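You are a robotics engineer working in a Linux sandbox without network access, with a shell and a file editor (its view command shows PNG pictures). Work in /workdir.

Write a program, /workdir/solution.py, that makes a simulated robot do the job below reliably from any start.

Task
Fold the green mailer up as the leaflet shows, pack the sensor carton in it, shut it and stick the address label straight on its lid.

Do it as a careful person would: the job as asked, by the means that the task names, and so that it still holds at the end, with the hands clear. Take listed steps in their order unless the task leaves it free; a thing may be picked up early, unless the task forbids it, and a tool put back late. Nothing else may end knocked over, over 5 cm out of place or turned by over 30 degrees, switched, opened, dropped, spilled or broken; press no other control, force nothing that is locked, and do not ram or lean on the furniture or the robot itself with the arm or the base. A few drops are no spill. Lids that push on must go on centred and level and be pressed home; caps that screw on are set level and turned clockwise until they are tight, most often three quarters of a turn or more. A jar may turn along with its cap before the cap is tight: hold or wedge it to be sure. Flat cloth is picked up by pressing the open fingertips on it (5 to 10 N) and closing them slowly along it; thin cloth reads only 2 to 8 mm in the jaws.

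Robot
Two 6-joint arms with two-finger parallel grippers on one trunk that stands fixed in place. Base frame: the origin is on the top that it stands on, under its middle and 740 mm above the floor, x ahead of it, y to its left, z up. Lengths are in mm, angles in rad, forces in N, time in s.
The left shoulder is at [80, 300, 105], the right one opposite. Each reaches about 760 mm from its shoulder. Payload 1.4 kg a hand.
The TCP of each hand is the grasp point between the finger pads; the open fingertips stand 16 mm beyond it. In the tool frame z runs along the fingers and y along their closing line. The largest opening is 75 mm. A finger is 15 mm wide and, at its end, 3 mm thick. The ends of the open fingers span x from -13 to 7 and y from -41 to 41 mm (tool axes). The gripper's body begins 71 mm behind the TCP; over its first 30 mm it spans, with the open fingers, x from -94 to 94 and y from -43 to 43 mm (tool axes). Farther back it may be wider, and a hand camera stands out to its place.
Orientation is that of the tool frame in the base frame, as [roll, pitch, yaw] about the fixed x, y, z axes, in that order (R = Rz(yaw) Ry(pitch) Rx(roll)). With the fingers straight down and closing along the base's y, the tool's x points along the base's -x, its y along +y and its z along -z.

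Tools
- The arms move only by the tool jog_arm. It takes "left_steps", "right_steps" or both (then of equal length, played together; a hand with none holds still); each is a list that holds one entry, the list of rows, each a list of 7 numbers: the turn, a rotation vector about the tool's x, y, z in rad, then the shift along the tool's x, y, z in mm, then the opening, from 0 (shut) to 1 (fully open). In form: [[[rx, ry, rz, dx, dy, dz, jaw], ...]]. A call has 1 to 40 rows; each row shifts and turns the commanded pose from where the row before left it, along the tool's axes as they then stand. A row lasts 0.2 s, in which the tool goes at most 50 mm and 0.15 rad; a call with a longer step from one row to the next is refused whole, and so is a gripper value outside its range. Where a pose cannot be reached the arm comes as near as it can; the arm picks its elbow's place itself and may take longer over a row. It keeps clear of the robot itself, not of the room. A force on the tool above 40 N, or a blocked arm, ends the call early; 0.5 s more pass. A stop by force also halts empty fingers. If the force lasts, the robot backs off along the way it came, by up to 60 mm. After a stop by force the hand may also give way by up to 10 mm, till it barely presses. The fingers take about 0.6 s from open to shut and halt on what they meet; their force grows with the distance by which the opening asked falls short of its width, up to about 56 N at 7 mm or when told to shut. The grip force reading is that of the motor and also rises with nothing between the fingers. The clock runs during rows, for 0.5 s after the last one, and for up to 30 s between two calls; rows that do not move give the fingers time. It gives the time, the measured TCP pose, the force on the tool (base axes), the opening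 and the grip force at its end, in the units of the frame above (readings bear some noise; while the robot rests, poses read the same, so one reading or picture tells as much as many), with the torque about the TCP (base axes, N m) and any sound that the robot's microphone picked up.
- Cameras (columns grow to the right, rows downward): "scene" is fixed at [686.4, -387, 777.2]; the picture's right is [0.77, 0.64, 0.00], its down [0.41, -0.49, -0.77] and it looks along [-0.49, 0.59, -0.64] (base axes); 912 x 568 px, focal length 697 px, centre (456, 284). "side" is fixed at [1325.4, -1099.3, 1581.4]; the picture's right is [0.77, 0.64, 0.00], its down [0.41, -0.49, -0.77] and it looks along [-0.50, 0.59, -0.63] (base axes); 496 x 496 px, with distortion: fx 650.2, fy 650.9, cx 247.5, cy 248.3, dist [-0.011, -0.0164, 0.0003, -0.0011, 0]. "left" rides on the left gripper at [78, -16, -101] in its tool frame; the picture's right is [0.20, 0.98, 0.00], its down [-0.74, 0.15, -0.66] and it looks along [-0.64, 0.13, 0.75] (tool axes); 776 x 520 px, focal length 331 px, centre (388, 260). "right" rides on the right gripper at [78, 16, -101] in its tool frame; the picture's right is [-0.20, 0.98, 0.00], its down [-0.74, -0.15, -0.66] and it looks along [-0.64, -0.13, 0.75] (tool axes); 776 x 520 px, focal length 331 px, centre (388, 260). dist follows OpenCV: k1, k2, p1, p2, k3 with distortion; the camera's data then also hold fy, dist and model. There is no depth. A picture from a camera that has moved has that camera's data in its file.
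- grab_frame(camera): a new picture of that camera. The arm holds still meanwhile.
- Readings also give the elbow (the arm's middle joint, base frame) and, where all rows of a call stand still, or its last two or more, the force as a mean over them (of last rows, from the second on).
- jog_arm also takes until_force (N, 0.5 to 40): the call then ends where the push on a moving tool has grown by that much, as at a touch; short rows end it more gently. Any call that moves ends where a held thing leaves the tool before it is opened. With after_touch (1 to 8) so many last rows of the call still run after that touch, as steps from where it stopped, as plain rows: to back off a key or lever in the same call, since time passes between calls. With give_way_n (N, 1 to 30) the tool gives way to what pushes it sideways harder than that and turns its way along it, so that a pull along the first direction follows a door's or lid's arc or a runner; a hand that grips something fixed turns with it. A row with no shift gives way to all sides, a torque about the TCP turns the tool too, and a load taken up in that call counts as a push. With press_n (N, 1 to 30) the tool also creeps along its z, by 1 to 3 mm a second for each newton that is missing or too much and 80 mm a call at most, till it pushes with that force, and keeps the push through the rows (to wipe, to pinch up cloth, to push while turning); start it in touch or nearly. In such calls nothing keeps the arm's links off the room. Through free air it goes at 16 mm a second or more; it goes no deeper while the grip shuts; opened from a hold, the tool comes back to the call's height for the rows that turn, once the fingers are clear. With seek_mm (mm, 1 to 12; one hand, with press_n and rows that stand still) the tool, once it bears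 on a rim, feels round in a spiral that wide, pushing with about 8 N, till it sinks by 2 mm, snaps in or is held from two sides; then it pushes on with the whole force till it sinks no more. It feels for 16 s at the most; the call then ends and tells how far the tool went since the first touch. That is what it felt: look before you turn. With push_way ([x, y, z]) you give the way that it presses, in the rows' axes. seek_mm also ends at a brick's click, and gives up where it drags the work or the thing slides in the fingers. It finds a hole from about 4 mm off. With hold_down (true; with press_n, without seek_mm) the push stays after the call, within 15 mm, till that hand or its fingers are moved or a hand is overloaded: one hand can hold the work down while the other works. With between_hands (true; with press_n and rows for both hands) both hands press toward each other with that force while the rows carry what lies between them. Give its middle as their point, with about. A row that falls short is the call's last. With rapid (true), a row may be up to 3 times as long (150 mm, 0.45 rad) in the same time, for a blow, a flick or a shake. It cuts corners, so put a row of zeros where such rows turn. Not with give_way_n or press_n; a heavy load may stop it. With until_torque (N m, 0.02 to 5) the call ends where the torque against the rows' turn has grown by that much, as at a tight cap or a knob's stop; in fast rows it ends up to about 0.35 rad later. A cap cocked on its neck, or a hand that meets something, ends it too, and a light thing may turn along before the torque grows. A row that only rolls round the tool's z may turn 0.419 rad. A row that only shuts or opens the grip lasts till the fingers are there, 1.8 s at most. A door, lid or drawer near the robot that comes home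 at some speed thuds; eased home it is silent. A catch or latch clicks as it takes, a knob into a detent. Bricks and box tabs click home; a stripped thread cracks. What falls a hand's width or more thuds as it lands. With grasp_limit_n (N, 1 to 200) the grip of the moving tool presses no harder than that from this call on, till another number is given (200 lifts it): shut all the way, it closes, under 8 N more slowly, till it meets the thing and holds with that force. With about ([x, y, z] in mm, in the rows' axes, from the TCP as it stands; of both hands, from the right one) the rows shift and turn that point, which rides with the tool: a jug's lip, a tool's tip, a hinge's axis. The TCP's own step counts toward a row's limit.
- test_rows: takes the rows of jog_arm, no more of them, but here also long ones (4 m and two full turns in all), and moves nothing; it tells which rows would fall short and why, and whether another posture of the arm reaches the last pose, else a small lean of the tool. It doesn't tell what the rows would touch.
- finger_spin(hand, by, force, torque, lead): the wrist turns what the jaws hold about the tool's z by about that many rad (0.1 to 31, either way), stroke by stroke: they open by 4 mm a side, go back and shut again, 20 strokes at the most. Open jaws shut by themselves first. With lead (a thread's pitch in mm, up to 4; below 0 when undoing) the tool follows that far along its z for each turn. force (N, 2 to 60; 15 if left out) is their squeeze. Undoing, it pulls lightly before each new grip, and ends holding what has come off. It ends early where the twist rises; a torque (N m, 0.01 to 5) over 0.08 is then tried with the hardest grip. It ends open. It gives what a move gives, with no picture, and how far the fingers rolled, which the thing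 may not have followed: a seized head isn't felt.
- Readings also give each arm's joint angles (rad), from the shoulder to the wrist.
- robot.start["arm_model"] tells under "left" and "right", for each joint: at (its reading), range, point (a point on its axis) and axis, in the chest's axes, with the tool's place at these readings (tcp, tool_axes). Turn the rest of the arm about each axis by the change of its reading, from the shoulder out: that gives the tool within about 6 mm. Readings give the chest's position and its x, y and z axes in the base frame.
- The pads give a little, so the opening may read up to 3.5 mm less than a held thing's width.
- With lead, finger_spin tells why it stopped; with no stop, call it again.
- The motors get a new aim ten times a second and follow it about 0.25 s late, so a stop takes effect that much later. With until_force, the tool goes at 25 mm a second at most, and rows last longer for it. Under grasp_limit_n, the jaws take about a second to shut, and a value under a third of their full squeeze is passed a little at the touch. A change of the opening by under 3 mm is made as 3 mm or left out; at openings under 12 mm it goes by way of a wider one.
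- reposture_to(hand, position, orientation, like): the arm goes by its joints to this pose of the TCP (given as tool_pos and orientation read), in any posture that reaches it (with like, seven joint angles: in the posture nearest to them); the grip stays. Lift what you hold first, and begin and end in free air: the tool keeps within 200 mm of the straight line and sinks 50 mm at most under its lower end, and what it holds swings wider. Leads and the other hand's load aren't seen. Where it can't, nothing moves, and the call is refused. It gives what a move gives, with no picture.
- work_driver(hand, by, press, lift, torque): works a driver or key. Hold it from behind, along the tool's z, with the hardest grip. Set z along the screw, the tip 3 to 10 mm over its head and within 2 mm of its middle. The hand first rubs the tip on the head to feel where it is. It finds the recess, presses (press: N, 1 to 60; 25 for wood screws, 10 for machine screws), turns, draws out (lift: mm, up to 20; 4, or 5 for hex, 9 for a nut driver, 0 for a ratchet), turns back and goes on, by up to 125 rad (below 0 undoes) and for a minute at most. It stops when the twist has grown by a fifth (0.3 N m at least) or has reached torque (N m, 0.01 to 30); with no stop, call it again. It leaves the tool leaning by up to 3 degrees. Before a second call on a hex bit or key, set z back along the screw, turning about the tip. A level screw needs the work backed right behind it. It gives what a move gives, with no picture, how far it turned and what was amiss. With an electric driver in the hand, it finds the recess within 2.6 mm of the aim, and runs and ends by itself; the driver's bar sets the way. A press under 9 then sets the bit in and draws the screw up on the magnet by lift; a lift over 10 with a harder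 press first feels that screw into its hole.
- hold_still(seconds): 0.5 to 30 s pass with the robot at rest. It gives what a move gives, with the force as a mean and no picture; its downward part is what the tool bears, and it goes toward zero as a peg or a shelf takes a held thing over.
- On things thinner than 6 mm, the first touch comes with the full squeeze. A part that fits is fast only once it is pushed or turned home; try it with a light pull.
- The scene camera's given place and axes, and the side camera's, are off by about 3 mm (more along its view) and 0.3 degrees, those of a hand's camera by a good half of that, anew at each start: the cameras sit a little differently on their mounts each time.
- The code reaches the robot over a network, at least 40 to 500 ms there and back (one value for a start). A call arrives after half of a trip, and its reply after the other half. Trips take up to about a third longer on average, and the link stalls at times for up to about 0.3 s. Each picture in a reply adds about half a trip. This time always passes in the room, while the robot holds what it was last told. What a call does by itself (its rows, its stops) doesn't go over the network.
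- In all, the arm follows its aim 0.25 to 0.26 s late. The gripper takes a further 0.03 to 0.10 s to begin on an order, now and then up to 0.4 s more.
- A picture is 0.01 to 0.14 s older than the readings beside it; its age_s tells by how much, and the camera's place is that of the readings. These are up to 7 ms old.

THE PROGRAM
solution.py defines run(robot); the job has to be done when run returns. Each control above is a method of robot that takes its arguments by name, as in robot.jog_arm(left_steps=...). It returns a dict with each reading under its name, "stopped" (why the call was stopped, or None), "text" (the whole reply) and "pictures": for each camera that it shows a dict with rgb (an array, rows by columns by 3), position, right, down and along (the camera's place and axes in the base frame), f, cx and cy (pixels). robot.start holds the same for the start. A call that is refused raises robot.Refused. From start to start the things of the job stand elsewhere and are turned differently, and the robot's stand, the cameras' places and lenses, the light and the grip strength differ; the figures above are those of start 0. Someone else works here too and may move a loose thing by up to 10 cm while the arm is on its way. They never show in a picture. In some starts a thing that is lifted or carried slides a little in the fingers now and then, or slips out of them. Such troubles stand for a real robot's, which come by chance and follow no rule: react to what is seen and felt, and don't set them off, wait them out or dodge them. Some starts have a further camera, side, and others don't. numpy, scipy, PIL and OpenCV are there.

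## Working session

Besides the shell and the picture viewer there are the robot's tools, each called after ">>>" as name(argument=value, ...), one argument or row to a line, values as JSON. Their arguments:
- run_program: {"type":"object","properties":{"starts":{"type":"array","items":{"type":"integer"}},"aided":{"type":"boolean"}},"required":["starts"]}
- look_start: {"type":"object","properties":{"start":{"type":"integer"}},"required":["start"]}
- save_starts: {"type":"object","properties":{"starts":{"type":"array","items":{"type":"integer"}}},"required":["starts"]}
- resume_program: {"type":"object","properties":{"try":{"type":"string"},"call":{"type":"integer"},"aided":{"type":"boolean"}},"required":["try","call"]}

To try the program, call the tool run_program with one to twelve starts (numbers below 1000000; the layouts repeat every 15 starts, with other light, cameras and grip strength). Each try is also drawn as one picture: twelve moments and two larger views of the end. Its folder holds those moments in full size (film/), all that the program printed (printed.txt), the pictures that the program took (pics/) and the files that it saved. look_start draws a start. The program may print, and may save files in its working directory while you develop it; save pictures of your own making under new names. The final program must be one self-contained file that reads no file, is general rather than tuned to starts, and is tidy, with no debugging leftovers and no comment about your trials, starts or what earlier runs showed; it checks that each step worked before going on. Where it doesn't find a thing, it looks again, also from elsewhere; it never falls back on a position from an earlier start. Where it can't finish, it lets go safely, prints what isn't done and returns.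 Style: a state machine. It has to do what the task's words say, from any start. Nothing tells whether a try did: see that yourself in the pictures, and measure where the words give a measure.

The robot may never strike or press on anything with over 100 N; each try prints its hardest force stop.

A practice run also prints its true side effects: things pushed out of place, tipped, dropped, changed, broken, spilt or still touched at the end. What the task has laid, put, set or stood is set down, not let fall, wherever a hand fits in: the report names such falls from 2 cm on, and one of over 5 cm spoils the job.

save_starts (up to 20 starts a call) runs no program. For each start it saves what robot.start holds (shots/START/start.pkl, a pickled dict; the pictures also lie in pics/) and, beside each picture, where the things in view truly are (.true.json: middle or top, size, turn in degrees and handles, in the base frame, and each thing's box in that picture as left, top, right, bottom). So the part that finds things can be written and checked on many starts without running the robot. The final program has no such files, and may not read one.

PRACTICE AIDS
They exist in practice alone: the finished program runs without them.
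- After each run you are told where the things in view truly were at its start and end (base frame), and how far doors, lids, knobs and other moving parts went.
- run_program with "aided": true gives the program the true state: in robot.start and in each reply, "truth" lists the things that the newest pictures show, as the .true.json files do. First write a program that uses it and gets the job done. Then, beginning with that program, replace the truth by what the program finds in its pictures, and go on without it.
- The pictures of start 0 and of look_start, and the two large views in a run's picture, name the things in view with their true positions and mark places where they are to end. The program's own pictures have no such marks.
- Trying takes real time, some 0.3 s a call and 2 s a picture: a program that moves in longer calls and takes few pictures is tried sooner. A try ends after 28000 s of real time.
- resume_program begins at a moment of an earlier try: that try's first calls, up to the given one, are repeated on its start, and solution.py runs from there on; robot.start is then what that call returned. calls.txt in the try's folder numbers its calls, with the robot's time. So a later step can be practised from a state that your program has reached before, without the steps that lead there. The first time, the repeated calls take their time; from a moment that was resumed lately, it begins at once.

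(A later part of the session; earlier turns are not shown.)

```bash
cd /workdir; ls; ls src dev | head -100; wc src/*.py
```

```text
bak
dev
pics
runs
shots
solution.py
src
start0
v
dev:
__pycache__
cal.pkl
cal.py
dd.py
dds.sh
des.py
dj.py
dp.py
dry.py
ed.py
exp.py
flat.py
h.py
hand.py
lib.py
lk.py
lr.py
lrc.py
mont.py
o1.txt
o2.txt
old_a_geom.txt
old_b_vision.txt
old_dj.txt
old_e_pack_f2.txt
old_e_pack_squeeze.txt
old_e_pack_wedge.txt
prim.py
rolls.py
sm.sh
t1.py
t10.py
t11.py
t12.py
t2.py
t20.py
t21.py
t22.py
t23.py
t24.py
t25.py
t3.py
t30.py
t31.py
t32.py
t4.py
t40.py
t41.py
t42.py
t43.py
t44.py
t45.py
t46.py
t47.py
t48.py
t5.py
t50.py
t51.py
t52.py
t53.py
t54.py
t55.py
t56.py
t57.py
t58.py
t6.py
t60.py
t61.py
t62.py
t63.py
t7.py
t8.py
t9.py
tf.py
tf0.py
tf2.py
tr.sh
tv.py
tv2.py
tvd.py
tvp.py

src:
__pycache__
a_geom.py
b_vision.py
c_motion.py
d_fold.py
e_pack.py
f_label.py
g_job.py
   348   2025  15122 src/a_geom.py
   557   3508  29271 src/b_vision.py
   350   1952  16864 src/c_motion.py
   639   4020  34294 src/d_fold.py
   268   1689  14504 src/e_pack.py
   158    959   8095 src/f_label.py
   221    724   8061 src/g_job.py
  2541  14877 126211 total
```

```bash
cd /workdir; cat src/d_fold.py
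```

```text
from c_motion import *
from contextlib import suppress
from functools import lru_cache, partial


# ---------------------------------------------------------------- working the card

LID_BACK = 8  # degrees by which the lid is kept leaning back
GRIP = 48    # N
EAR_STAGES = (-25, 0, 35, 70, 105, 145)
WORKER = {1: RIGHT, -1: LEFT}
WINGS = {hand: ("wing", side) for side, hand in WORKER.items()}
LOCKED = {"outer": 90, "top": 86, "inner": 94, "front ear": 90, "back ear": 90}
SPRUNG = {"outer": 52, "top": 50, "inner": 60, "front ear": 86, "back ear": 85}
KEEPS = 0.6  # share of a fold that stays after it has been held for some seconds


@lru_cache(maxsize=500)
def frames_at(x, y, yaw, *angles):
    return panel_frames(frame((x, y, 0), rot(Z, yaw)), dict(zip(CREASES, angles)))


class Folder(Cell):
    """Ways to watch the mailer, and to lift, grip, drag and fold its panels."""

    def __init__(self, robot):
        super().__init__(robot)
        self.views, self.riders = [], {}

    def posed(self, folds=(), place=None):
        """The panels' frames with some creases, or the mailer's place, changed."""
        folds = dict(folds)
        return frames_at(*(self.tracker["base"] if place is None else place),
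                         *(folds.get(name, self.tracker.angle(name)) for name in CREASES))

    def expect(self, folds=(), sigma=6.0, shift=3.0, place=None):
        """Tell the tracker what a move should have done."""
        for name, angle in dict(folds).items():
            if name not in self.tracker.fixed:
                self.tracker.reset(name, angle, sigma)
        if place is not None:
            self.tracker["base"][:] = place
        self.tracker.loosen("base", [shift, shift, shift / 2])

    def view(self, camera, covering=()):
        picture = self.robot.grab_frame(camera=camera)["pictures"][camera]
        riders = [apply(self.tracker.base(), corners) for corners in self.riders.values()]
        return self.tracker.prepare(View(camera, picture, self.readings), [*self.things.values(), *riders, *covering])

    def look(self, *hands, covering=()):
        """Bring the tracker up to date with the scene camera and these hands' cameras."""
        self.views = [self.view(camera, covering) for camera in (*hands, "scene")]
        if not self.tracker.update(self.views) and len(self.tracker.matched) >= 60:
            raise Failed("lost sight of the mailer")

    def viewpoints(self, hand, target, distances, steepness, room=30, most_tilt=50):
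        """Up to 40 poses from which a hand's camera looks down at a point, with joint angles and way of looking."""
        random, obstacles = np.random.default_rng(0), Obstacles(self, hand, other=self.where(opposite(hand)))
        side, found = 1 if hand == LEFT else -1, []
        eye, gaze = vec(78, -16 * side, -101), unit((-0.35, 0.07 * side, 0.93))
        for first, tilt, second in random.random((4000, 3)) * (360, most_tilt, 360):
            R = rot(Z, first) @ rot(Y, 180 + tilt) @ rot(Z, second)
            if -(R @ gaze)[2] > sin(steepness) and len(found) < 40:
                pose = placed(target - R @ gaze * random.uniform(*distances), R, eye)
                q = self.arms[hand].solve(pose)
                if self.arms[hand].margin(q) > 0.15 and obstacles.room(q, 0) > room:
                    found.append((pose, q, R @ gaze))
        return found

    def calibrate(self, hand, count):
        """Look at the mailer from several sides, so that the tracker learns the arm's errors."""
        self.park(opposite(hand))
        poses, used = self.viewpoints(hand, apply(self.tracker.base(), -15 * X), (210, 310), 38), [self.joints(hand)]
        for index in range(count if poses else 0):
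            gaps = [min(np.linalg.norm((q - old) * (1, 1, 1, 1, 1, 0.6)) for old in used) for _, q, _ in poses]
            pose, q, _ = poses[np.argmax(gaps) if index else np.argmin(gaps)]
            used.append(q)
            self.travel(hand, pose)
            self.look(hand)

    def view_from_above(self, point, distances=(230, 300)):
        """Pictures of a point by the nearer hand, from a new side: one, or none if it can't get there."""
        hand = LEFT if point[1] > 0 else RIGHT
        self.park(opposite(hand))
        poses = [(np.abs(q - self.joints(hand)).max(), pose)
                 for pose, q, _ in self.viewpoints(hand, point, distances, 65)]
        if not poses:
            return []
        self.travel(hand, min(poses, key=lambda entry: (entry[0] < 0.3, entry[0]))[1])
        return [self.view(hand)]

    def seek(self, what, finder, views):
        """A thing's place and the view that shows it: one of these, else by following hints and searching the table."""
        spots, hints = list(cuboid((130, 300), range(-520, 521, 260), [40])), []
        spots.sort(key=lambda spot: np.linalg.norm(spot - self.tracker.base()[:3, 3]))
        while spots:
            for view in views:
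                self.tracker.hide_robot(view)
                place, sure = finder(view)
                if sure:
                    return place, view
                if place is not None and sum(np.linalg.norm(place[:2] - hint) < 80 for hint in hints) < 3:
                    hints.append(place[:2])
                    spots.insert(0, vec(*place[:2], 40))
            views = self.view_from_above(spots.pop(0))
        raise Failed("did not find " + what)

    def arrive(self, hand, steps):
        first, planned = next(iter(steps)), self.tracker["base"].copy()
        self.travel(hand, first.pose, first.gap)
        self.look(hand)
        if np.abs((self.tracker["base"] - planned) * (1, 1, 2)).max() > 16:
            raise Failed("the mailer is not where it was")

    def approach(self, what, steps_of, options):
        """Choose a plan for one hand, go to its first step and look from there."""
        try:
            for self.berth in BERTHS:
                hand, details = self.choose(what, steps_of, options)
                self.park(opposite(hand))
                with suppress(Crowded):
                    self.arrive(hand, steps_of(*details))
                    if self.passes(hand, self.aims(hand, [step for step in steps_of(*details) if not step.beside])):
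                        self.trace(what, hand, details)
                        return hand, details
            raise Failed("found no room between the arms to " + what)
        finally:
            self.berth = BERTHS[0]

    def press_steps(self, spot, heading, pitch, roll):
        """The shut fingers come down on a spot of the base."""
        base = self.tracker.base()
        R = base[:3, :3] @ aimed(heading, pitch, roll)
        down = placed(apply(base, (*spot, CARD + 3 * cos(pitch))), R, TIP)
        return [Step(frame(20 * Z - R[:, 2] * 25) @ down), Step(frame(4 * Z) @ down),
                *[Step(frame(-2 * Z) @ down, force=-2 * Z)] * 3, Step(down, force=-7 * Z)]

    def pin_down(self, hand):
        """Hold the base down with a fingertip, clear of the back wall's way up; the front wall may give a little."""
        side, front = 1 if hand == LEFT else -1, self.tracker.angle("front") - 12
        stages = [self.posed({"front": front}), self.posed({"front": front, "back": 90, "lid": 0})]

        def steps_of(*aim):
            above, *_, down = self.press_steps(*aim)
            return [above] + [Step(down.pose, frames=frames, touch=["base"]) for frames in stages]

        options = [(-u / 10, hand, ((u, -side * v), side * heading, pitch, side * roll)) for u, v, heading, pitch, roll
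                   in product((15, 27), (30, 55), (130, 150, 170), (60, 70, 80), (135, 180, -135))]
        _, aim = self.approach("hold the base down", steps_of, options)
        self.move(hand, self.press_steps(*aim)[:-1], 10)
        self.hold_down(hand, 22, 0)
        self.trace("pins", hand)
        self.expect(shift=2)

    def slide(self, shift):
        """Draw the flat blank along the table under a fingertip."""
        def steps_of(*aim):
            steps = self.press_steps((-35, 0), *aim)
            return steps + [Step(frame(shift * t) @ steps[-1].pose, force=4 * unit(shift) - 8 * Z) for t in (0, 0.65, 1.3)]

        options = [(pitch / 10, hand, (heading, pitch, roll))
                   for hand, heading, pitch, roll in product(HANDS, (0, 90, -90), (90, 70, 50), (0, 180))]
        hand, details = self.approach("slide the blank", steps_of, options)
        self.move(hand, steps_of(*details), 10)
        self.trace("slid", hand)
        pose = self.pose(hand)
        self.move(hand, [Step(pose), Step(frame(20 * Z - pose[:3, 2] * 25) @ pose)], 12)
        self.expect(shift=5 + 0.25 * np.linalg.norm(shift), place=self.tracker["base"] + 0.9 * shift)
        self.look(hand)

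    # The front wall is first lifted where it juts over the table's edge: one fingertip presses behind
    # its crease, the other takes its cut edge, and the hand swings about the first.

    def pinch_steps(self, across, swing, flip):
        panel, frames = PANELS["front"], self.posed()
        outward, axis = (frames["base"][:3, :3] @ v for v in (panel.outward, panel.axis))
        R = attitude(-Z, flip * axis)
        side = np.sign(R[:, 1] @ outward)
        edge = apply(frames["front"], (HALF_DEPTH + WALL, across, CARD / 2))
        behind = min(22.0, 68 - WALL * cos(self.tracker.angle("front")))
        press = apply(frames["base"], (HALF_DEPTH - behind, across, CARD))
        dip = min(0.0, edge[2] - 13.5)

        def step(height, gap, force, turned):
            inner = TIP - side * (gap / 2 + 1.5) * Y
            pose = placed(press - outward * 1.5 + height * Z, rot(axis, turned) @ R, inner)
            return Step(pose, gap, -force * Z, inner, axis * 3 * (turned - dip), frames, ["front"])

        return [step(40 + edge[2], 75, 0, dip), step(5, 75, 0, dip), step(-2, 75, 2, dip), step(0, 75, 18, dip)] + [
            step(0, 67 - 12 * t * t, 18 + 4 * t, dip + (swing - dip) * t) for t in np.linspace(0, 1, 8)] + [
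            step(45, 75, 0, swing)]

    def overhang(self, across):
        return apply(self.tracker.base(), (HALF_DEPTH + WALL, across, 0))[0] - self.table_edge

    def pinch_up(self, places):
        options = [(swing / 2, hand, (across, swing, flip))
                   for swing, hand, across, flip in product((45, 38, 31, 24), HANDS, places, SIDES)]
        hand, details = self.approach("lift the front wall", self.pinch_steps, options)
        steps = self.pinch_steps(*details)
        for step in steps[4:-1]:
            step.gap = 0
        self.move(hand, steps[:2], 20)
        self.trim(hand, steps[1], np.eye(3)[:2], 1)
        outward = self.tracker.base()[:3, 0]
        for _ in range(3):
            self.move(hand, steps[1:2] + steps[2:3] * 3 + steps[3:4], 6)
            self.trace("pressed", hand)
            miss = outward @ apply(steps[3].pose - self.pose(hand), TIP)
            if abs(miss) < 3.5:
                break
            self.move(hand, steps[1:2], 6)
            self.correction[hand] += outward * miss
        self.move(hand, steps[4:5] * 3, 20, grasp_limit_n=9)
        self.trace("pinched", hand)
        self.move(hand, steps[5:-1], 10, turn=0.06)
        self.trace("swung", hand)
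        self.wait(4)
        self.move(hand, [Step(steps[-2].pose, 75)], 20)
        self.move(hand, steps[-1:], 20)
        rest = self.tracker.angle("front")
        self.expect({"front": max(rest, 0.5 * rest + 0.8 * details[1])}, 10, 6)
        self.look(hand)

    # A raised panel is gripped by its faces; the fingers may come steeper than it stands.

    def grip_step(self, name, grip, frames, gap=0.0, back=0.0, **load):
        spot, lean, flip = grip
        panel = PANELS[name]
        along, closing = panel.axis * sin(lean) - panel.outward * cos(lean), flip * Z
        R = np.array([cross(closing, along), closing, along]).T
        pose = frames[name] @ placed(vec(*spot, CARD / 2) + panel.outward * back, R, TIP)
        return Step(pose, gap, frames=frames, touch=[name], **load)

    def grip_depth(self, name, grip):
        return PANELS[name].length - PANELS[name].outward @ (vec(*grip[0], 0) - PANELS[name].crease)

    def scoop_steps(self, name, grip, steep):
        """From clear of the panel's edge to round it, with open fingers that stand at the angle `steep`."""
        depth, spot = self.grip_depth(name, grip), (*grip[0], CARD / 2)
        frames, final = self.posed(), self.posed({name: steep})
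        span = depth * sin(steep - self.tracker.angle(name))
        for back in (depth + 12, 0):
            step = self.grip_step(name, grip, final, span + CARD + 22, back)
            step.pose[:3, 3] += apply(frames[name], spot) - apply(final[name], spot) - final[name][:3, 2] * span / 2
            step.frames = frames
            yield step

    def scoop(self, hand, name, grip, steep):
        """The fingers wedge the panel lightly, then bend it to their own angle as they shut."""
        steps = list(self.scoop_steps(name, grip, steep))
        self.move(hand, steps[:1])
        self.trim(hand, steps[0], times=1)
        self.move(hand, steps[1:], 12)
        self.trace("around", hand)
        if steep - self.tracker.angle(name) > 15:
            self.set_gap(hand, 0, grasp_limit_n=8)
            self.trace("wedged", hand)
        self.move(hand, [self.grip_step(name, grip, self.posed({name: steep}))], 4, grasp_limit_n=GRIP)
        if self.gap(hand) > 3.5:
            self.set_gap(hand, 0)
        self.trace("gripped", hand)
        if not 1 < self.gap(hand) < 6:
            self.let_go(hand, name, grip)
            raise Failed("the fingers missed a panel")
        self.expect({name: steep}, 3, 4)

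    def let_go(self, hand, name, grip):
        self.draw_off(hand, 24, (self.grip_depth(name, grip) + 16) / cos(grip[1]))

    def drag_way(self, goal):
        """Places that lead the mailer to the goal, turning it clockwise, clear of the other things."""
        start = self.tracker["base"].copy()
        outline = apply(inv(self.tracker.base()), np.vstack([apply(T, PANELS[name].cloud[::4])
                                                             for name, T in self.posed({"front": 90}).items()]))
        feet = [BALL * 55 + foot for foot in (0, *(arm.points[1] for arm in self.arms.values()))]
        things = cKDTree(np.vstack([*self.things.values(), *feet])[:, :2])
        turn = goal[2] - start[2]
        count = int(max(abs(turn) / 14, np.linalg.norm(goal[:2] - start[:2]) / 30)) + 1
        way = [start]
        for left in range(count, 0, -1):
            plain = way[-1] + (goal - way[-1]) / left
            turned = (outline @ rot(Z, plain[2]).T)[:, :2]

            def cost(place):
                room = things.query(turned + place[:2], distance_upper_bound=60)[0].min()
                return (np.linalg.norm(place - plain) + 4 * max(0, 30 - room)
                        + 4 * max(0, place[0] + turned[:, 0].mean() - self.table_edge + 35))

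            way.append(min(plain + cuboid(range(-30, 31, 10), range(-30, 31, 10), [0]), key=cost)
< truncated lines 291-373 >
...w_off(hand, gap, 45)
        self.look(hand)

    def fold_front(self, top, place):
        """Bend the front wall over to `top`, and take the mailer to a place on the way back."""
        rest, start = self.tracker.angle("front"), self.tracker["base"].copy()
        settled = max(rest, KEEPS * top)

        def sweep(grip, angles, moved=0.0):
            return [self.grip_step("front", grip, self.posed({"front": angle}, start + (place - start) * moved),
                                   force=-4 * Z) for angle in angles]

        def steps_of(grip, steep):
            yield from self.scoop_steps("front", grip, steep)
            yield from sweep(grip, (100, top)) + sweep(grip, [settled], 1)

        options = [(-extra / 8, hand, (grip, rest + extra))
                   for extra, hand, grip in product((0, 12, 24), HANDS, self.front_grips(28))]
        hand, (grip, steep) = self.approach("fold the front wall", steps_of, options)
        self.scoop(hand, "front", grip, steep)
        self.move(hand, sweep(grip, np.linspace(steep, top, 8)[1:]))
        self.trace("over", hand)
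        self.wait(9)
        placed_there = self.grip_step("front", grip, self.posed({"front": settled}, place))
        self.move(hand, sweep(grip, np.linspace(top, settled, 6)[1:]) + [placed_there])
        self.trim(hand, placed_there, np.eye(3)[:2], 1)
        self.expect({"front": settled}, 4, 6, place)
        self.let_go(hand, "front", grip)
        self.look(hand)

    # The back wall is folded by a wing of the lid: up and past plumb while the other hand holds the mailer,
    # then on while the hand itself pushes the crease onto the table.

    def back_step(self, wing, grip, back, bend, push=0.0, moment=0.0):
        """`push` (N) is downward, `moment` (N mm) is the one that the back wall's crease resists with."""
        frames = self.posed({"back": back, "lid": -LID_BACK * min(1, back / 60), wing: bend})
        forward = (moment / WALL + push * cos(back)) / max(sin(back), 0.5)
        step = self.grip_step(wing, grip, frames, force=forward * frames["base"][:3, 0] - push * Z)
        step.point = apply(inv(step.pose), apply(frames["lid"], (-115, wing[1] * 30, 0)))
        step.touch += ["lid"]
        return step

    def wing_grips(self, hand, leans):
        side = WINGS[hand][1]
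        return [((-180, side * 103), side * lean, flip) for lean, flip in product(leans, SIDES)]

    def raise_back(self, hand, top):
        rest, wing = self.tracker.angle("back"), WINGS[hand]

        def raising(grip, bend, last, count):
            return [self.back_step(wing, grip, rest + (top - rest) * t, bend + (last - bend) * t, 0, 200 * t)
                    for t in np.linspace(0, 1, count)]

        def steps_of(grip, bend, last):
            return [*self.scoop_steps(wing, grip, bend), *raising(grip, bend, last, 4),
                    self.back_step(wing, grip, KEEPS * top, last)]

        options = [(-(bend + last) / 4, hand, (grip, bend, last)) for grip, bend, last
                   in product(self.wing_grips(hand, (-30, -15, 0, 15, 30)), (15, 25, 35, 45), (0, 15, 30))
                   if last <= bend]
        _, (grip, bend, last) = self.approach("raise the back wall", steps_of, options)
        self.scoop(hand, wing, grip, bend)
        self.move(hand, raising(grip, bend, last, 10)[1:])
        self.trace("up", hand)
        self.wait(6)
        self.move(hand, [self.back_step(wing, grip, back, last) for back in np.linspace(top, KEEPS * top, 5)[1:]])
        self.expect({"back": KEEPS * top, "lid": 0, wing: last}, 6, 3)
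        self.let_go(hand, wing, grip)
        self.expect({wing: max(0, 0.5 * bend - 8)}, 6, 1)
        self.look(hand)

    def fold_back(self, hand, top):
        """Stand the back wall plumb, after bending it on to `top` if that is more."""
        rest, wing, held = self.tracker.angle("back"), WINGS[hand], min(top, 112)

        def steps_of(grip, bend, last):
            steps = [*self.scoop_steps(wing, grip, bend), self.back_step(wing, grip, held, bend),
                     self.back_step(wing, grip, top, last)]
            steps[-1].beside = Step(PARKING[opposite(hand)]) if top > held else None
            return steps

        def step(back, slack):
            moment = max(0, 32 + 2 * back - slack)
            push = min(np.interp(back, (70, 110), (3, 12)), max(4, moment / WALL / max(0.01, -cos(back))))
            return self.back_step(wing, grip, back, np.interp(back, (held, 150), (bend, last)), push, moment)

        options = [(-(bend - last) / 4, hand, (grip, bend + self.tracker.angle(wing), last)) for grip, bend, last
                   in product(self.wing_grips(hand, (-60, -45, -30, -15, 15, 30, 45, 60)), (0, 12, 24), (0, -12))]
        _, (grip, bend, last) = self.approach("fold the back wall", steps_of, options)
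        self.scoop(hand, wing, grip, bend)
        self.move(hand, [step(back, 0 if top > held else 90) for back in np.linspace(rest, held, 8)[1:]])
        self.trace("held", hand)
        if top > held:
            self.expect({"back": held, "lid": -LID_BACK, wing: bend}, 6, 2)
            self.release()
            self.park(opposite(hand))
            self.trace("alone", hand)
            self.move(hand, [step(back, 0) for back in np.linspace(held, top, 6)[1:]])
            self.trace("over", hand)
            self.trim(hand, step(top, 0), np.eye(3)[2:])
            self.trace("trimmed", hand)
            self.wait(8)
            self.correction[hand][:] = 0
            self.move(hand, [step(back, 3.5 * (top - back)) for back in np.linspace(top, 94, 7)[1:]])
        self.move(hand, [self.back_step(wing, grip, 94, 0, 0, 80)])
        self.trim(hand, self.back_step(wing, grip, 94, 0))
        self.trace("returned", hand)
        self.wait(3)
        self.expect({"back": 83, "lid": 0, wing: 0}, 6, 6)
        self.let_go(hand, wing, grip)
        self.look(hand)

    # An ear is swept round by the shut fingers.

    def touching(self, name, spot, R, frames):
        """The pose at which the shut fingers just touch the outside of a panel, their tip by `spot`."""
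        pose = placed(apply(frames[name], (*spot, 0)), R, TIP)
        fingers = np.vstack([part.cloud for part in self.arms[LEFT].hand_parts(0)[:2]])
        local = apply(inv(frames[name]) @ pose, fingers)
        depth = local[PANELS[name].depth_inside(local[:, :2]) > -2, 2].max()
        return frame(-frames[name][:3, 2] * depth) @ pose

    def ear_steps(self, name, top, aims, height, count=5):
        """`aims` are the fingers' heading (from straight inward to the back), pitch and roll at EAR_STAGES."""
        panel, rest = PANELS[name], self.tracker.angle(name)
        side, spot = name[1], (np.sign(panel.corners[0, 0]) * (HALF_DEPTH + height), name[1] * 127)
        steps = []
        for angle in [rest - 25, *np.linspace(rest, top, count)]:
            heading, pitch, roll = (np.interp(angle, EAR_STAGES, values) for values in aims)
            R = self.tracker.base()[:3, :3] @ aimed(-side * (90 + heading), pitch, side * roll)
            frames = self.posed({name: angle})
            push = max(0, panel.stiffness * min(angle - rest, 0.42 * angle + 7) / 38)
            steps.append(Step(self.touching(name, spot, R, frames), force=push * frames[name][:3, 2],
                              frames=self.posed({name: max(angle, rest)}), touch=[name]))
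        pose = steps[0].pose
        return [Step(frame(-pose[:3, 2] * 35) @ pose)] + steps

    def fold_ear(self, name, top):
        hand, rest = WORKER[name[1]], self.tracker.angle(name)
        if name[0] == "back ear":
            aims = [(vec(10, 35, 60, 78, 82, 92) + turn, vec(45, 38, 43, 44, 42, 36) + tilt,
                     vec(-60, -85, -120, -145, -158, -180) + roll)
                    for turn, tilt, roll in product((0, -10, -20), (0, -5, 6), (0, -12, 12))]
        else:
            aims = [np.outer(aim, np.ones(6)) for aim in product((10, -5, -20), (35, 50, 65), (0, 90, -90, 180))]
        options = [(-height / 2, hand, (top, aim, height)) for aim, height in product(aims, (14, 20, 26))]
        hand, details = self.approach("fold an ear", partial(self.ear_steps, name), options)
        steps = self.ear_steps(name, *details, 12)
        self.move(hand, steps, 12)
        self.trace("swept", hand)
        self.trim(hand, steps[-1])
        self.trace("trimmed", hand)
        self.wait(7)
        self.expect({name: max(rest, 0.57 * top)}, 6, 2)
        self.tracker.loosen(name[0][:-4], 7 if name[0] == "back ear" else 1)
        self.correction[hand][:] = 0
        self.move(hand, self.ear_steps(name, *details)[::-1], 15)
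        self.look(hand)

    # A side flap lies flat. Tipping the mailer onto it by the front wall starts its crease.

    def tipped(self, side, angle):
        base = self.tracker.base() @ turn_about(vec(0, side * HALF_WIDTH, 0), X, -side * angle)
        angles = {name: self.tracker.angle(name) for name in CREASES}
        return panel_frames(base, {**angles, "front": 88, ("outer", side): max(angle, angles["outer", side])})

    def tip_over(self, side, top):
        self.release()
        rest = self.tracker.angle("front")

        def tipping(grip, angles):
            for angle in angles:
                frames = self.tipped(side, angle)
                step = self.grip_step("front", grip, frames, force=-5 * Z * min(1, angle / 15))
                step.point = apply(inv(step.pose), apply(frames["outer", side], (50, side * 135, 0)))
                yield step

        def steps_of(grip):
            return [*self.scoop_steps("front", grip, rest), *tipping(grip, (0, top / 2, top))]

        options = [(side * grip[0][1] / 8, hand, (grip,)) for hand, grip in product(HANDS, self.front_grips(26))]
        hand, (grip,) = self.approach("tip the mailer", steps_of, options)
        self.scoop(hand, "front", grip, rest)
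        self.move(hand, list(tipping(grip, np.linspace(0, top, 7))))
        self.trace("tipped", hand)
        self.wait(5)
        self.move(hand, list(tipping(grip, np.linspace(top, 0, 7))))
        self.trace("down", hand)
        self.expect({"front": 85, ("outer", side): 0.5 * top}, 7, 8)
        self.let_go(hand, "front", grip)
        self.look(hand)

    # The side is rolled up by the open hand: the upper fingertip leads the inner wall up, over and down
    # into the mailer, the lower one comes to bear on the outer wall, and shutting clicks the tabs home.
    # They only go home if the narrow top is well creased, so the fingertip presses close to it on the way.

    def roll_step(self, side, hold, outer, top, inner, reach, pitch, gap, push):
        """The upper fingertip is on the inner wall, `reach` from its crease, and pushes it with `push` N."""
        along, first, last, flip = hold
        curl = top + inner
        lean = np.interp(outer + curl / 2, (45, 125), (first, last))
        frames = self.posed({("outer", side): outer, ("top", side): top, ("inner", side): inner, "lid": -LID_BACK})
        fingers = vec(0, -side * cos(pitch), -sin(pitch)) * cos(lean) - X * sin(lean)
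        closing = flip * vec(0, -side * sin(pitch), cos(pitch))
        R = self.tracker.base()[:3, :3] @ np.array([cross(closing, fingers), closing, fingers]).T
        upper = TIP + flip * Y * (gap / 2 + np.interp(curl, (40, 120), (3, 0)))
        wall = frames["inner", side]
        pose = placed(apply(wall, (along, side * (153 + reach), -7 * sin(lean))), R, upper)
        touch = [(name, side) for name in ("outer", "top", "inner")]
        return Step(pose, gap, push * wall[:3, 2], upper, frames=frames, touch=touch)

    def roll_steps(self, side, hold, low, depth=42):
        rest, outward = self.tracker.angle(("outer", side)), self.tracker.base()[:3, 1] * side
        step = partial(self.roll_step, side, hold)
        if self.tracker.angle(("inner", side)) < 25:
            first = step(rest, 0, 0, 42, low, 14, 0)
            under = frame(-9 * Z) @ first.pose
            lifting = [Step(frame(34 * outward) @ under, 14), Step(under, 14, touch=first.touch), first,
                       step(max(rest, 45), 3, 3, 40, low, 20, 1.5), step(68, 8, 8, 38, low, 45, 2),
                       step(90, 14, 14, 37, low + 4, 66, 3), step(90, 35, 25, 34, 48, 66, 4),
                       step(90, 55, 30, 28, 58, 50, 5)]
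        else:  # a side that has sprung back is curled: the lower fingertip stands it up
            first = step(90, 30, 30, 54, 38, 75, 0)
            lifting = [Step(frame(55 * outward - 8 * Z) @ first.pose, 75, touch=first.touch), first,
                       step(90, 60, 40, 36, 56, 50, 1)]
        return lifting + [step(90, 85, 20, 17, 64, 33, 8), step(90, 95, 28, 20, 72, 30, 7),
                          step(90, 95, 48, 28, 82, 28, 4), step(90, 92, 70, depth, 90, 24, 0)]

    def click_home(self, hand, squeeze, clicks):
        """Shut the fingers on a side wall and stroke it down, till so many clicks have been heard."""
        self.set_gap(hand, 0, grasp_limit_n=200)
        self.trace("shut", hand)
        unloaded = self.aim[hand]
        if self.gap(hand) < 15:
            self.set_gap(hand, 0, grasp_limit_n=squeeze)
            for _ in range(5):
                if (self.clicks < clicks and apply(self.pose(hand), TIP)[2] > 8
                        and self.readings[hand + "_contact_force"][2] < 28):
                    self.bear(hand, -8 * Z)
                    self.trace("down", hand)
            self.play({hand: [(frame((self.pose(hand) - unloaded)[2, 3] * Z) @ unloaded, 0)]}, 8)
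        self.draw_off(hand, 24, 0)

    def roll_side(self, side):
        hand, clicks = WORKER[side], self.clicks + 2
        options = [(-abs(last - first) / 8 - low / 6, hand, ((along, first, last, flip), low))
                   for (along, last), first, flip, low
                   in product(((27, 13), (22, 20), (17, 28)), (-10, 0, 10, 20), SIDES, (25, 35, 45))]
        hand, details = self.approach("roll up a side", partial(self.roll_steps, side), options)
        self.move(hand, self.roll_steps(side, *details)[:-3], 8)
        self.trace("creased", hand)
        for squeeze, depth in ((16, 42), (22, 50), (28, 42)):
            if self.clicks < clicks:
                steps = self.roll_steps(side, *details, depth)
                self.move(hand, steps[-3:], 8)
                self.trim(hand, steps[-1])
                self.trace("rolled", hand)
                self.click_home(hand, squeeze, clicks)
        self.draw_off(hand, 24, 75)
        self.play({hand: [(frame(self.tracker.base()[:3, 1] * side * 80) @ self.aim[hand], 24)]}, 20)
        locked, sprung = ({(name, side): angle for name, angle in state.items()} for state in (LOCKED, SPRUNG))
        self.expect(locked, 3, 3)
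        if self.clicks >= clicks or self.tracker.beats([self.view(hand), self.view("scene")], sprung):
            self.tracker.fixed |= set(locked)
        else:
            self.expect(sprung, 7, 0)
        self.look(hand)
```

```bash
cd /workdir; sed -n 288,376p src/d_fold.py
```

```text
                        + 4 * max(0, place[0] + turned[:, 0].mean() - self.table_edge + 35))

            way.append(min(plain + cuboid(range(-30, 31, 10), range(-30, 31, 10), [0]), key=cost)
                       if left > 1 else goal)
        return way

    def front_grips(self, depth):
        return [((HALF_DEPTH + WALL - depth, v), lean, flip)
                for v, lean, flip in product((0, -30, 30, -55, 55), range(-40, 41, 10), SIDES)]

    def drag(self, goal):
        """Grip the front wall and take the mailer toward the goal, as far as one grip allows."""
        way, rest = self.drag_way(goal), self.tracker.angle("front")
        upright = max(rest, 88)
        stages = [self.posed({"front": upright}, place) for place in way]
        settled = max(rest, 0.52 * upright)

        def leaving(grip, end):
            for back in (0, 0, 38):
                step = self.grip_step("front", grip, stages[end], 24 + 0.6 * (upright - settled), back)
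                step.pose[:3, 3] -= stages[end]["front"][:3, 2] * (step.gap - 20) / 2
                yield step

        def steps_of(grip, steep, end):
            yield from self.scoop_steps("front", grip, steep)
            yield from leaving(grip, end)
            yield from (self.grip_step("front", grip, frames) for frames in stages[end::-2])

        options = [(3 * end - extra / 8, hand, (grip, rest + extra, end)) for end, extra, hand, grip
                   in product(range(len(way) - 1, 0, -2), (0, 20, 34, 47), HANDS, self.front_grips(28))
                   if rest + extra <= max(rest, 85)]
        hand, (grip, steep, end) = self.approach("drag the mailer", steps_of, options)
        self.scoop(hand, "front", grip, steep)
        raising = [self.posed({"front": angle}) for angle in np.linspace(steep, upright, 4)[1:]]
        self.move(hand, [self.grip_step("front", grip, frames, force=-Z) for frames in raising + stages[1:end + 1]], 16)
        self.trim(hand, self.grip_step("front", grip, stages[end]), np.eye(3)[:2], 1)
        self.trace("dragged %d of %d" % (end, len(way) - 1), hand)
        self.move(hand, list(leaving(grip, end)))
        self.expect({"front": settled}, 6, 8, way[end])
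        self.look(hand)

    def station(self, y):
        """A place of the mailer at the table's edge, its front toward the robot."""
        return vec(max(self.table_edge - 62, min(300, self.table_edge - 45)), y, -180)

    def aside(self, side, more=0):
        """The station for work on one side: the nearer the table's edge, the farther from the working arm."""
        return vec(self.table_edge - 62, side * (50 + more + 2 * max(0, 380 - self.table_edge)), -180)

    def stands_at(self, place, tolerances):
        return (np.abs(self.tracker["base"] - place) < tolerances).all()

    def release(self):
        if self.holding:
            super().release()
            self.expect({"front": min(80, self.tracker.angle("front"))}, 5, 4)

    def take(self, hand, place):
        """Grip the front wall, bring the mailer to a place and hold it down there."""
        self.release()
        rest, side = self.tracker.angle("front"), 1 if hand == RIGHT else -1
        start = self.tracker["base"].copy()
        stages = [self.posed({"front": 89}, start + (place - start) * t) for t in np.linspace(0, 1, 5)]

        def steps_of(grip):
            return [*self.scoop_steps("front", grip, rest),
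                    *(self.grip_step("front", grip, frames) for frames in stages[::2])]

        options = [(lean + v / 2, hand, (((HALF_DEPTH + WALL - 17, side * v), side * lean, -side),))
                   for lean, v in product((30, 37, 44), (38, 46))]
        _, (grip,) = self.approach("take the mailer", steps_of, options)
        self.scoop(hand, "front", grip, rest)
        self.move(hand, [self.grip_step("front", grip, frames, force=-Z) for frames in stages], 16)
        self.trim(hand, self.grip_step("front", grip, stages[-1]), np.eye(3)[:2], 1)
        self.hold_down(hand, 16, 24)
        self.expect({"front": 89}, 3, 6, place)
        self.trace("holds", hand)

    def carry_to(self, place):
        """Slide the mailer to a place with the hand that holds it, and let go."""
        for hand in HANDS:
            self.park(hand)
        (hand, (unloaded, gap)), before = self.holding.popitem(), self.tracker.base()
        self.expect(shift=5, place=place)
        self.play({hand: [(unloaded, 0), (self.tracker.base() @ inv(before) @ unloaded, 0)]}, 12)
        self.draw_off(hand, gap, 45)
        self.look(hand)

    def fold_front(self, top, place):
```

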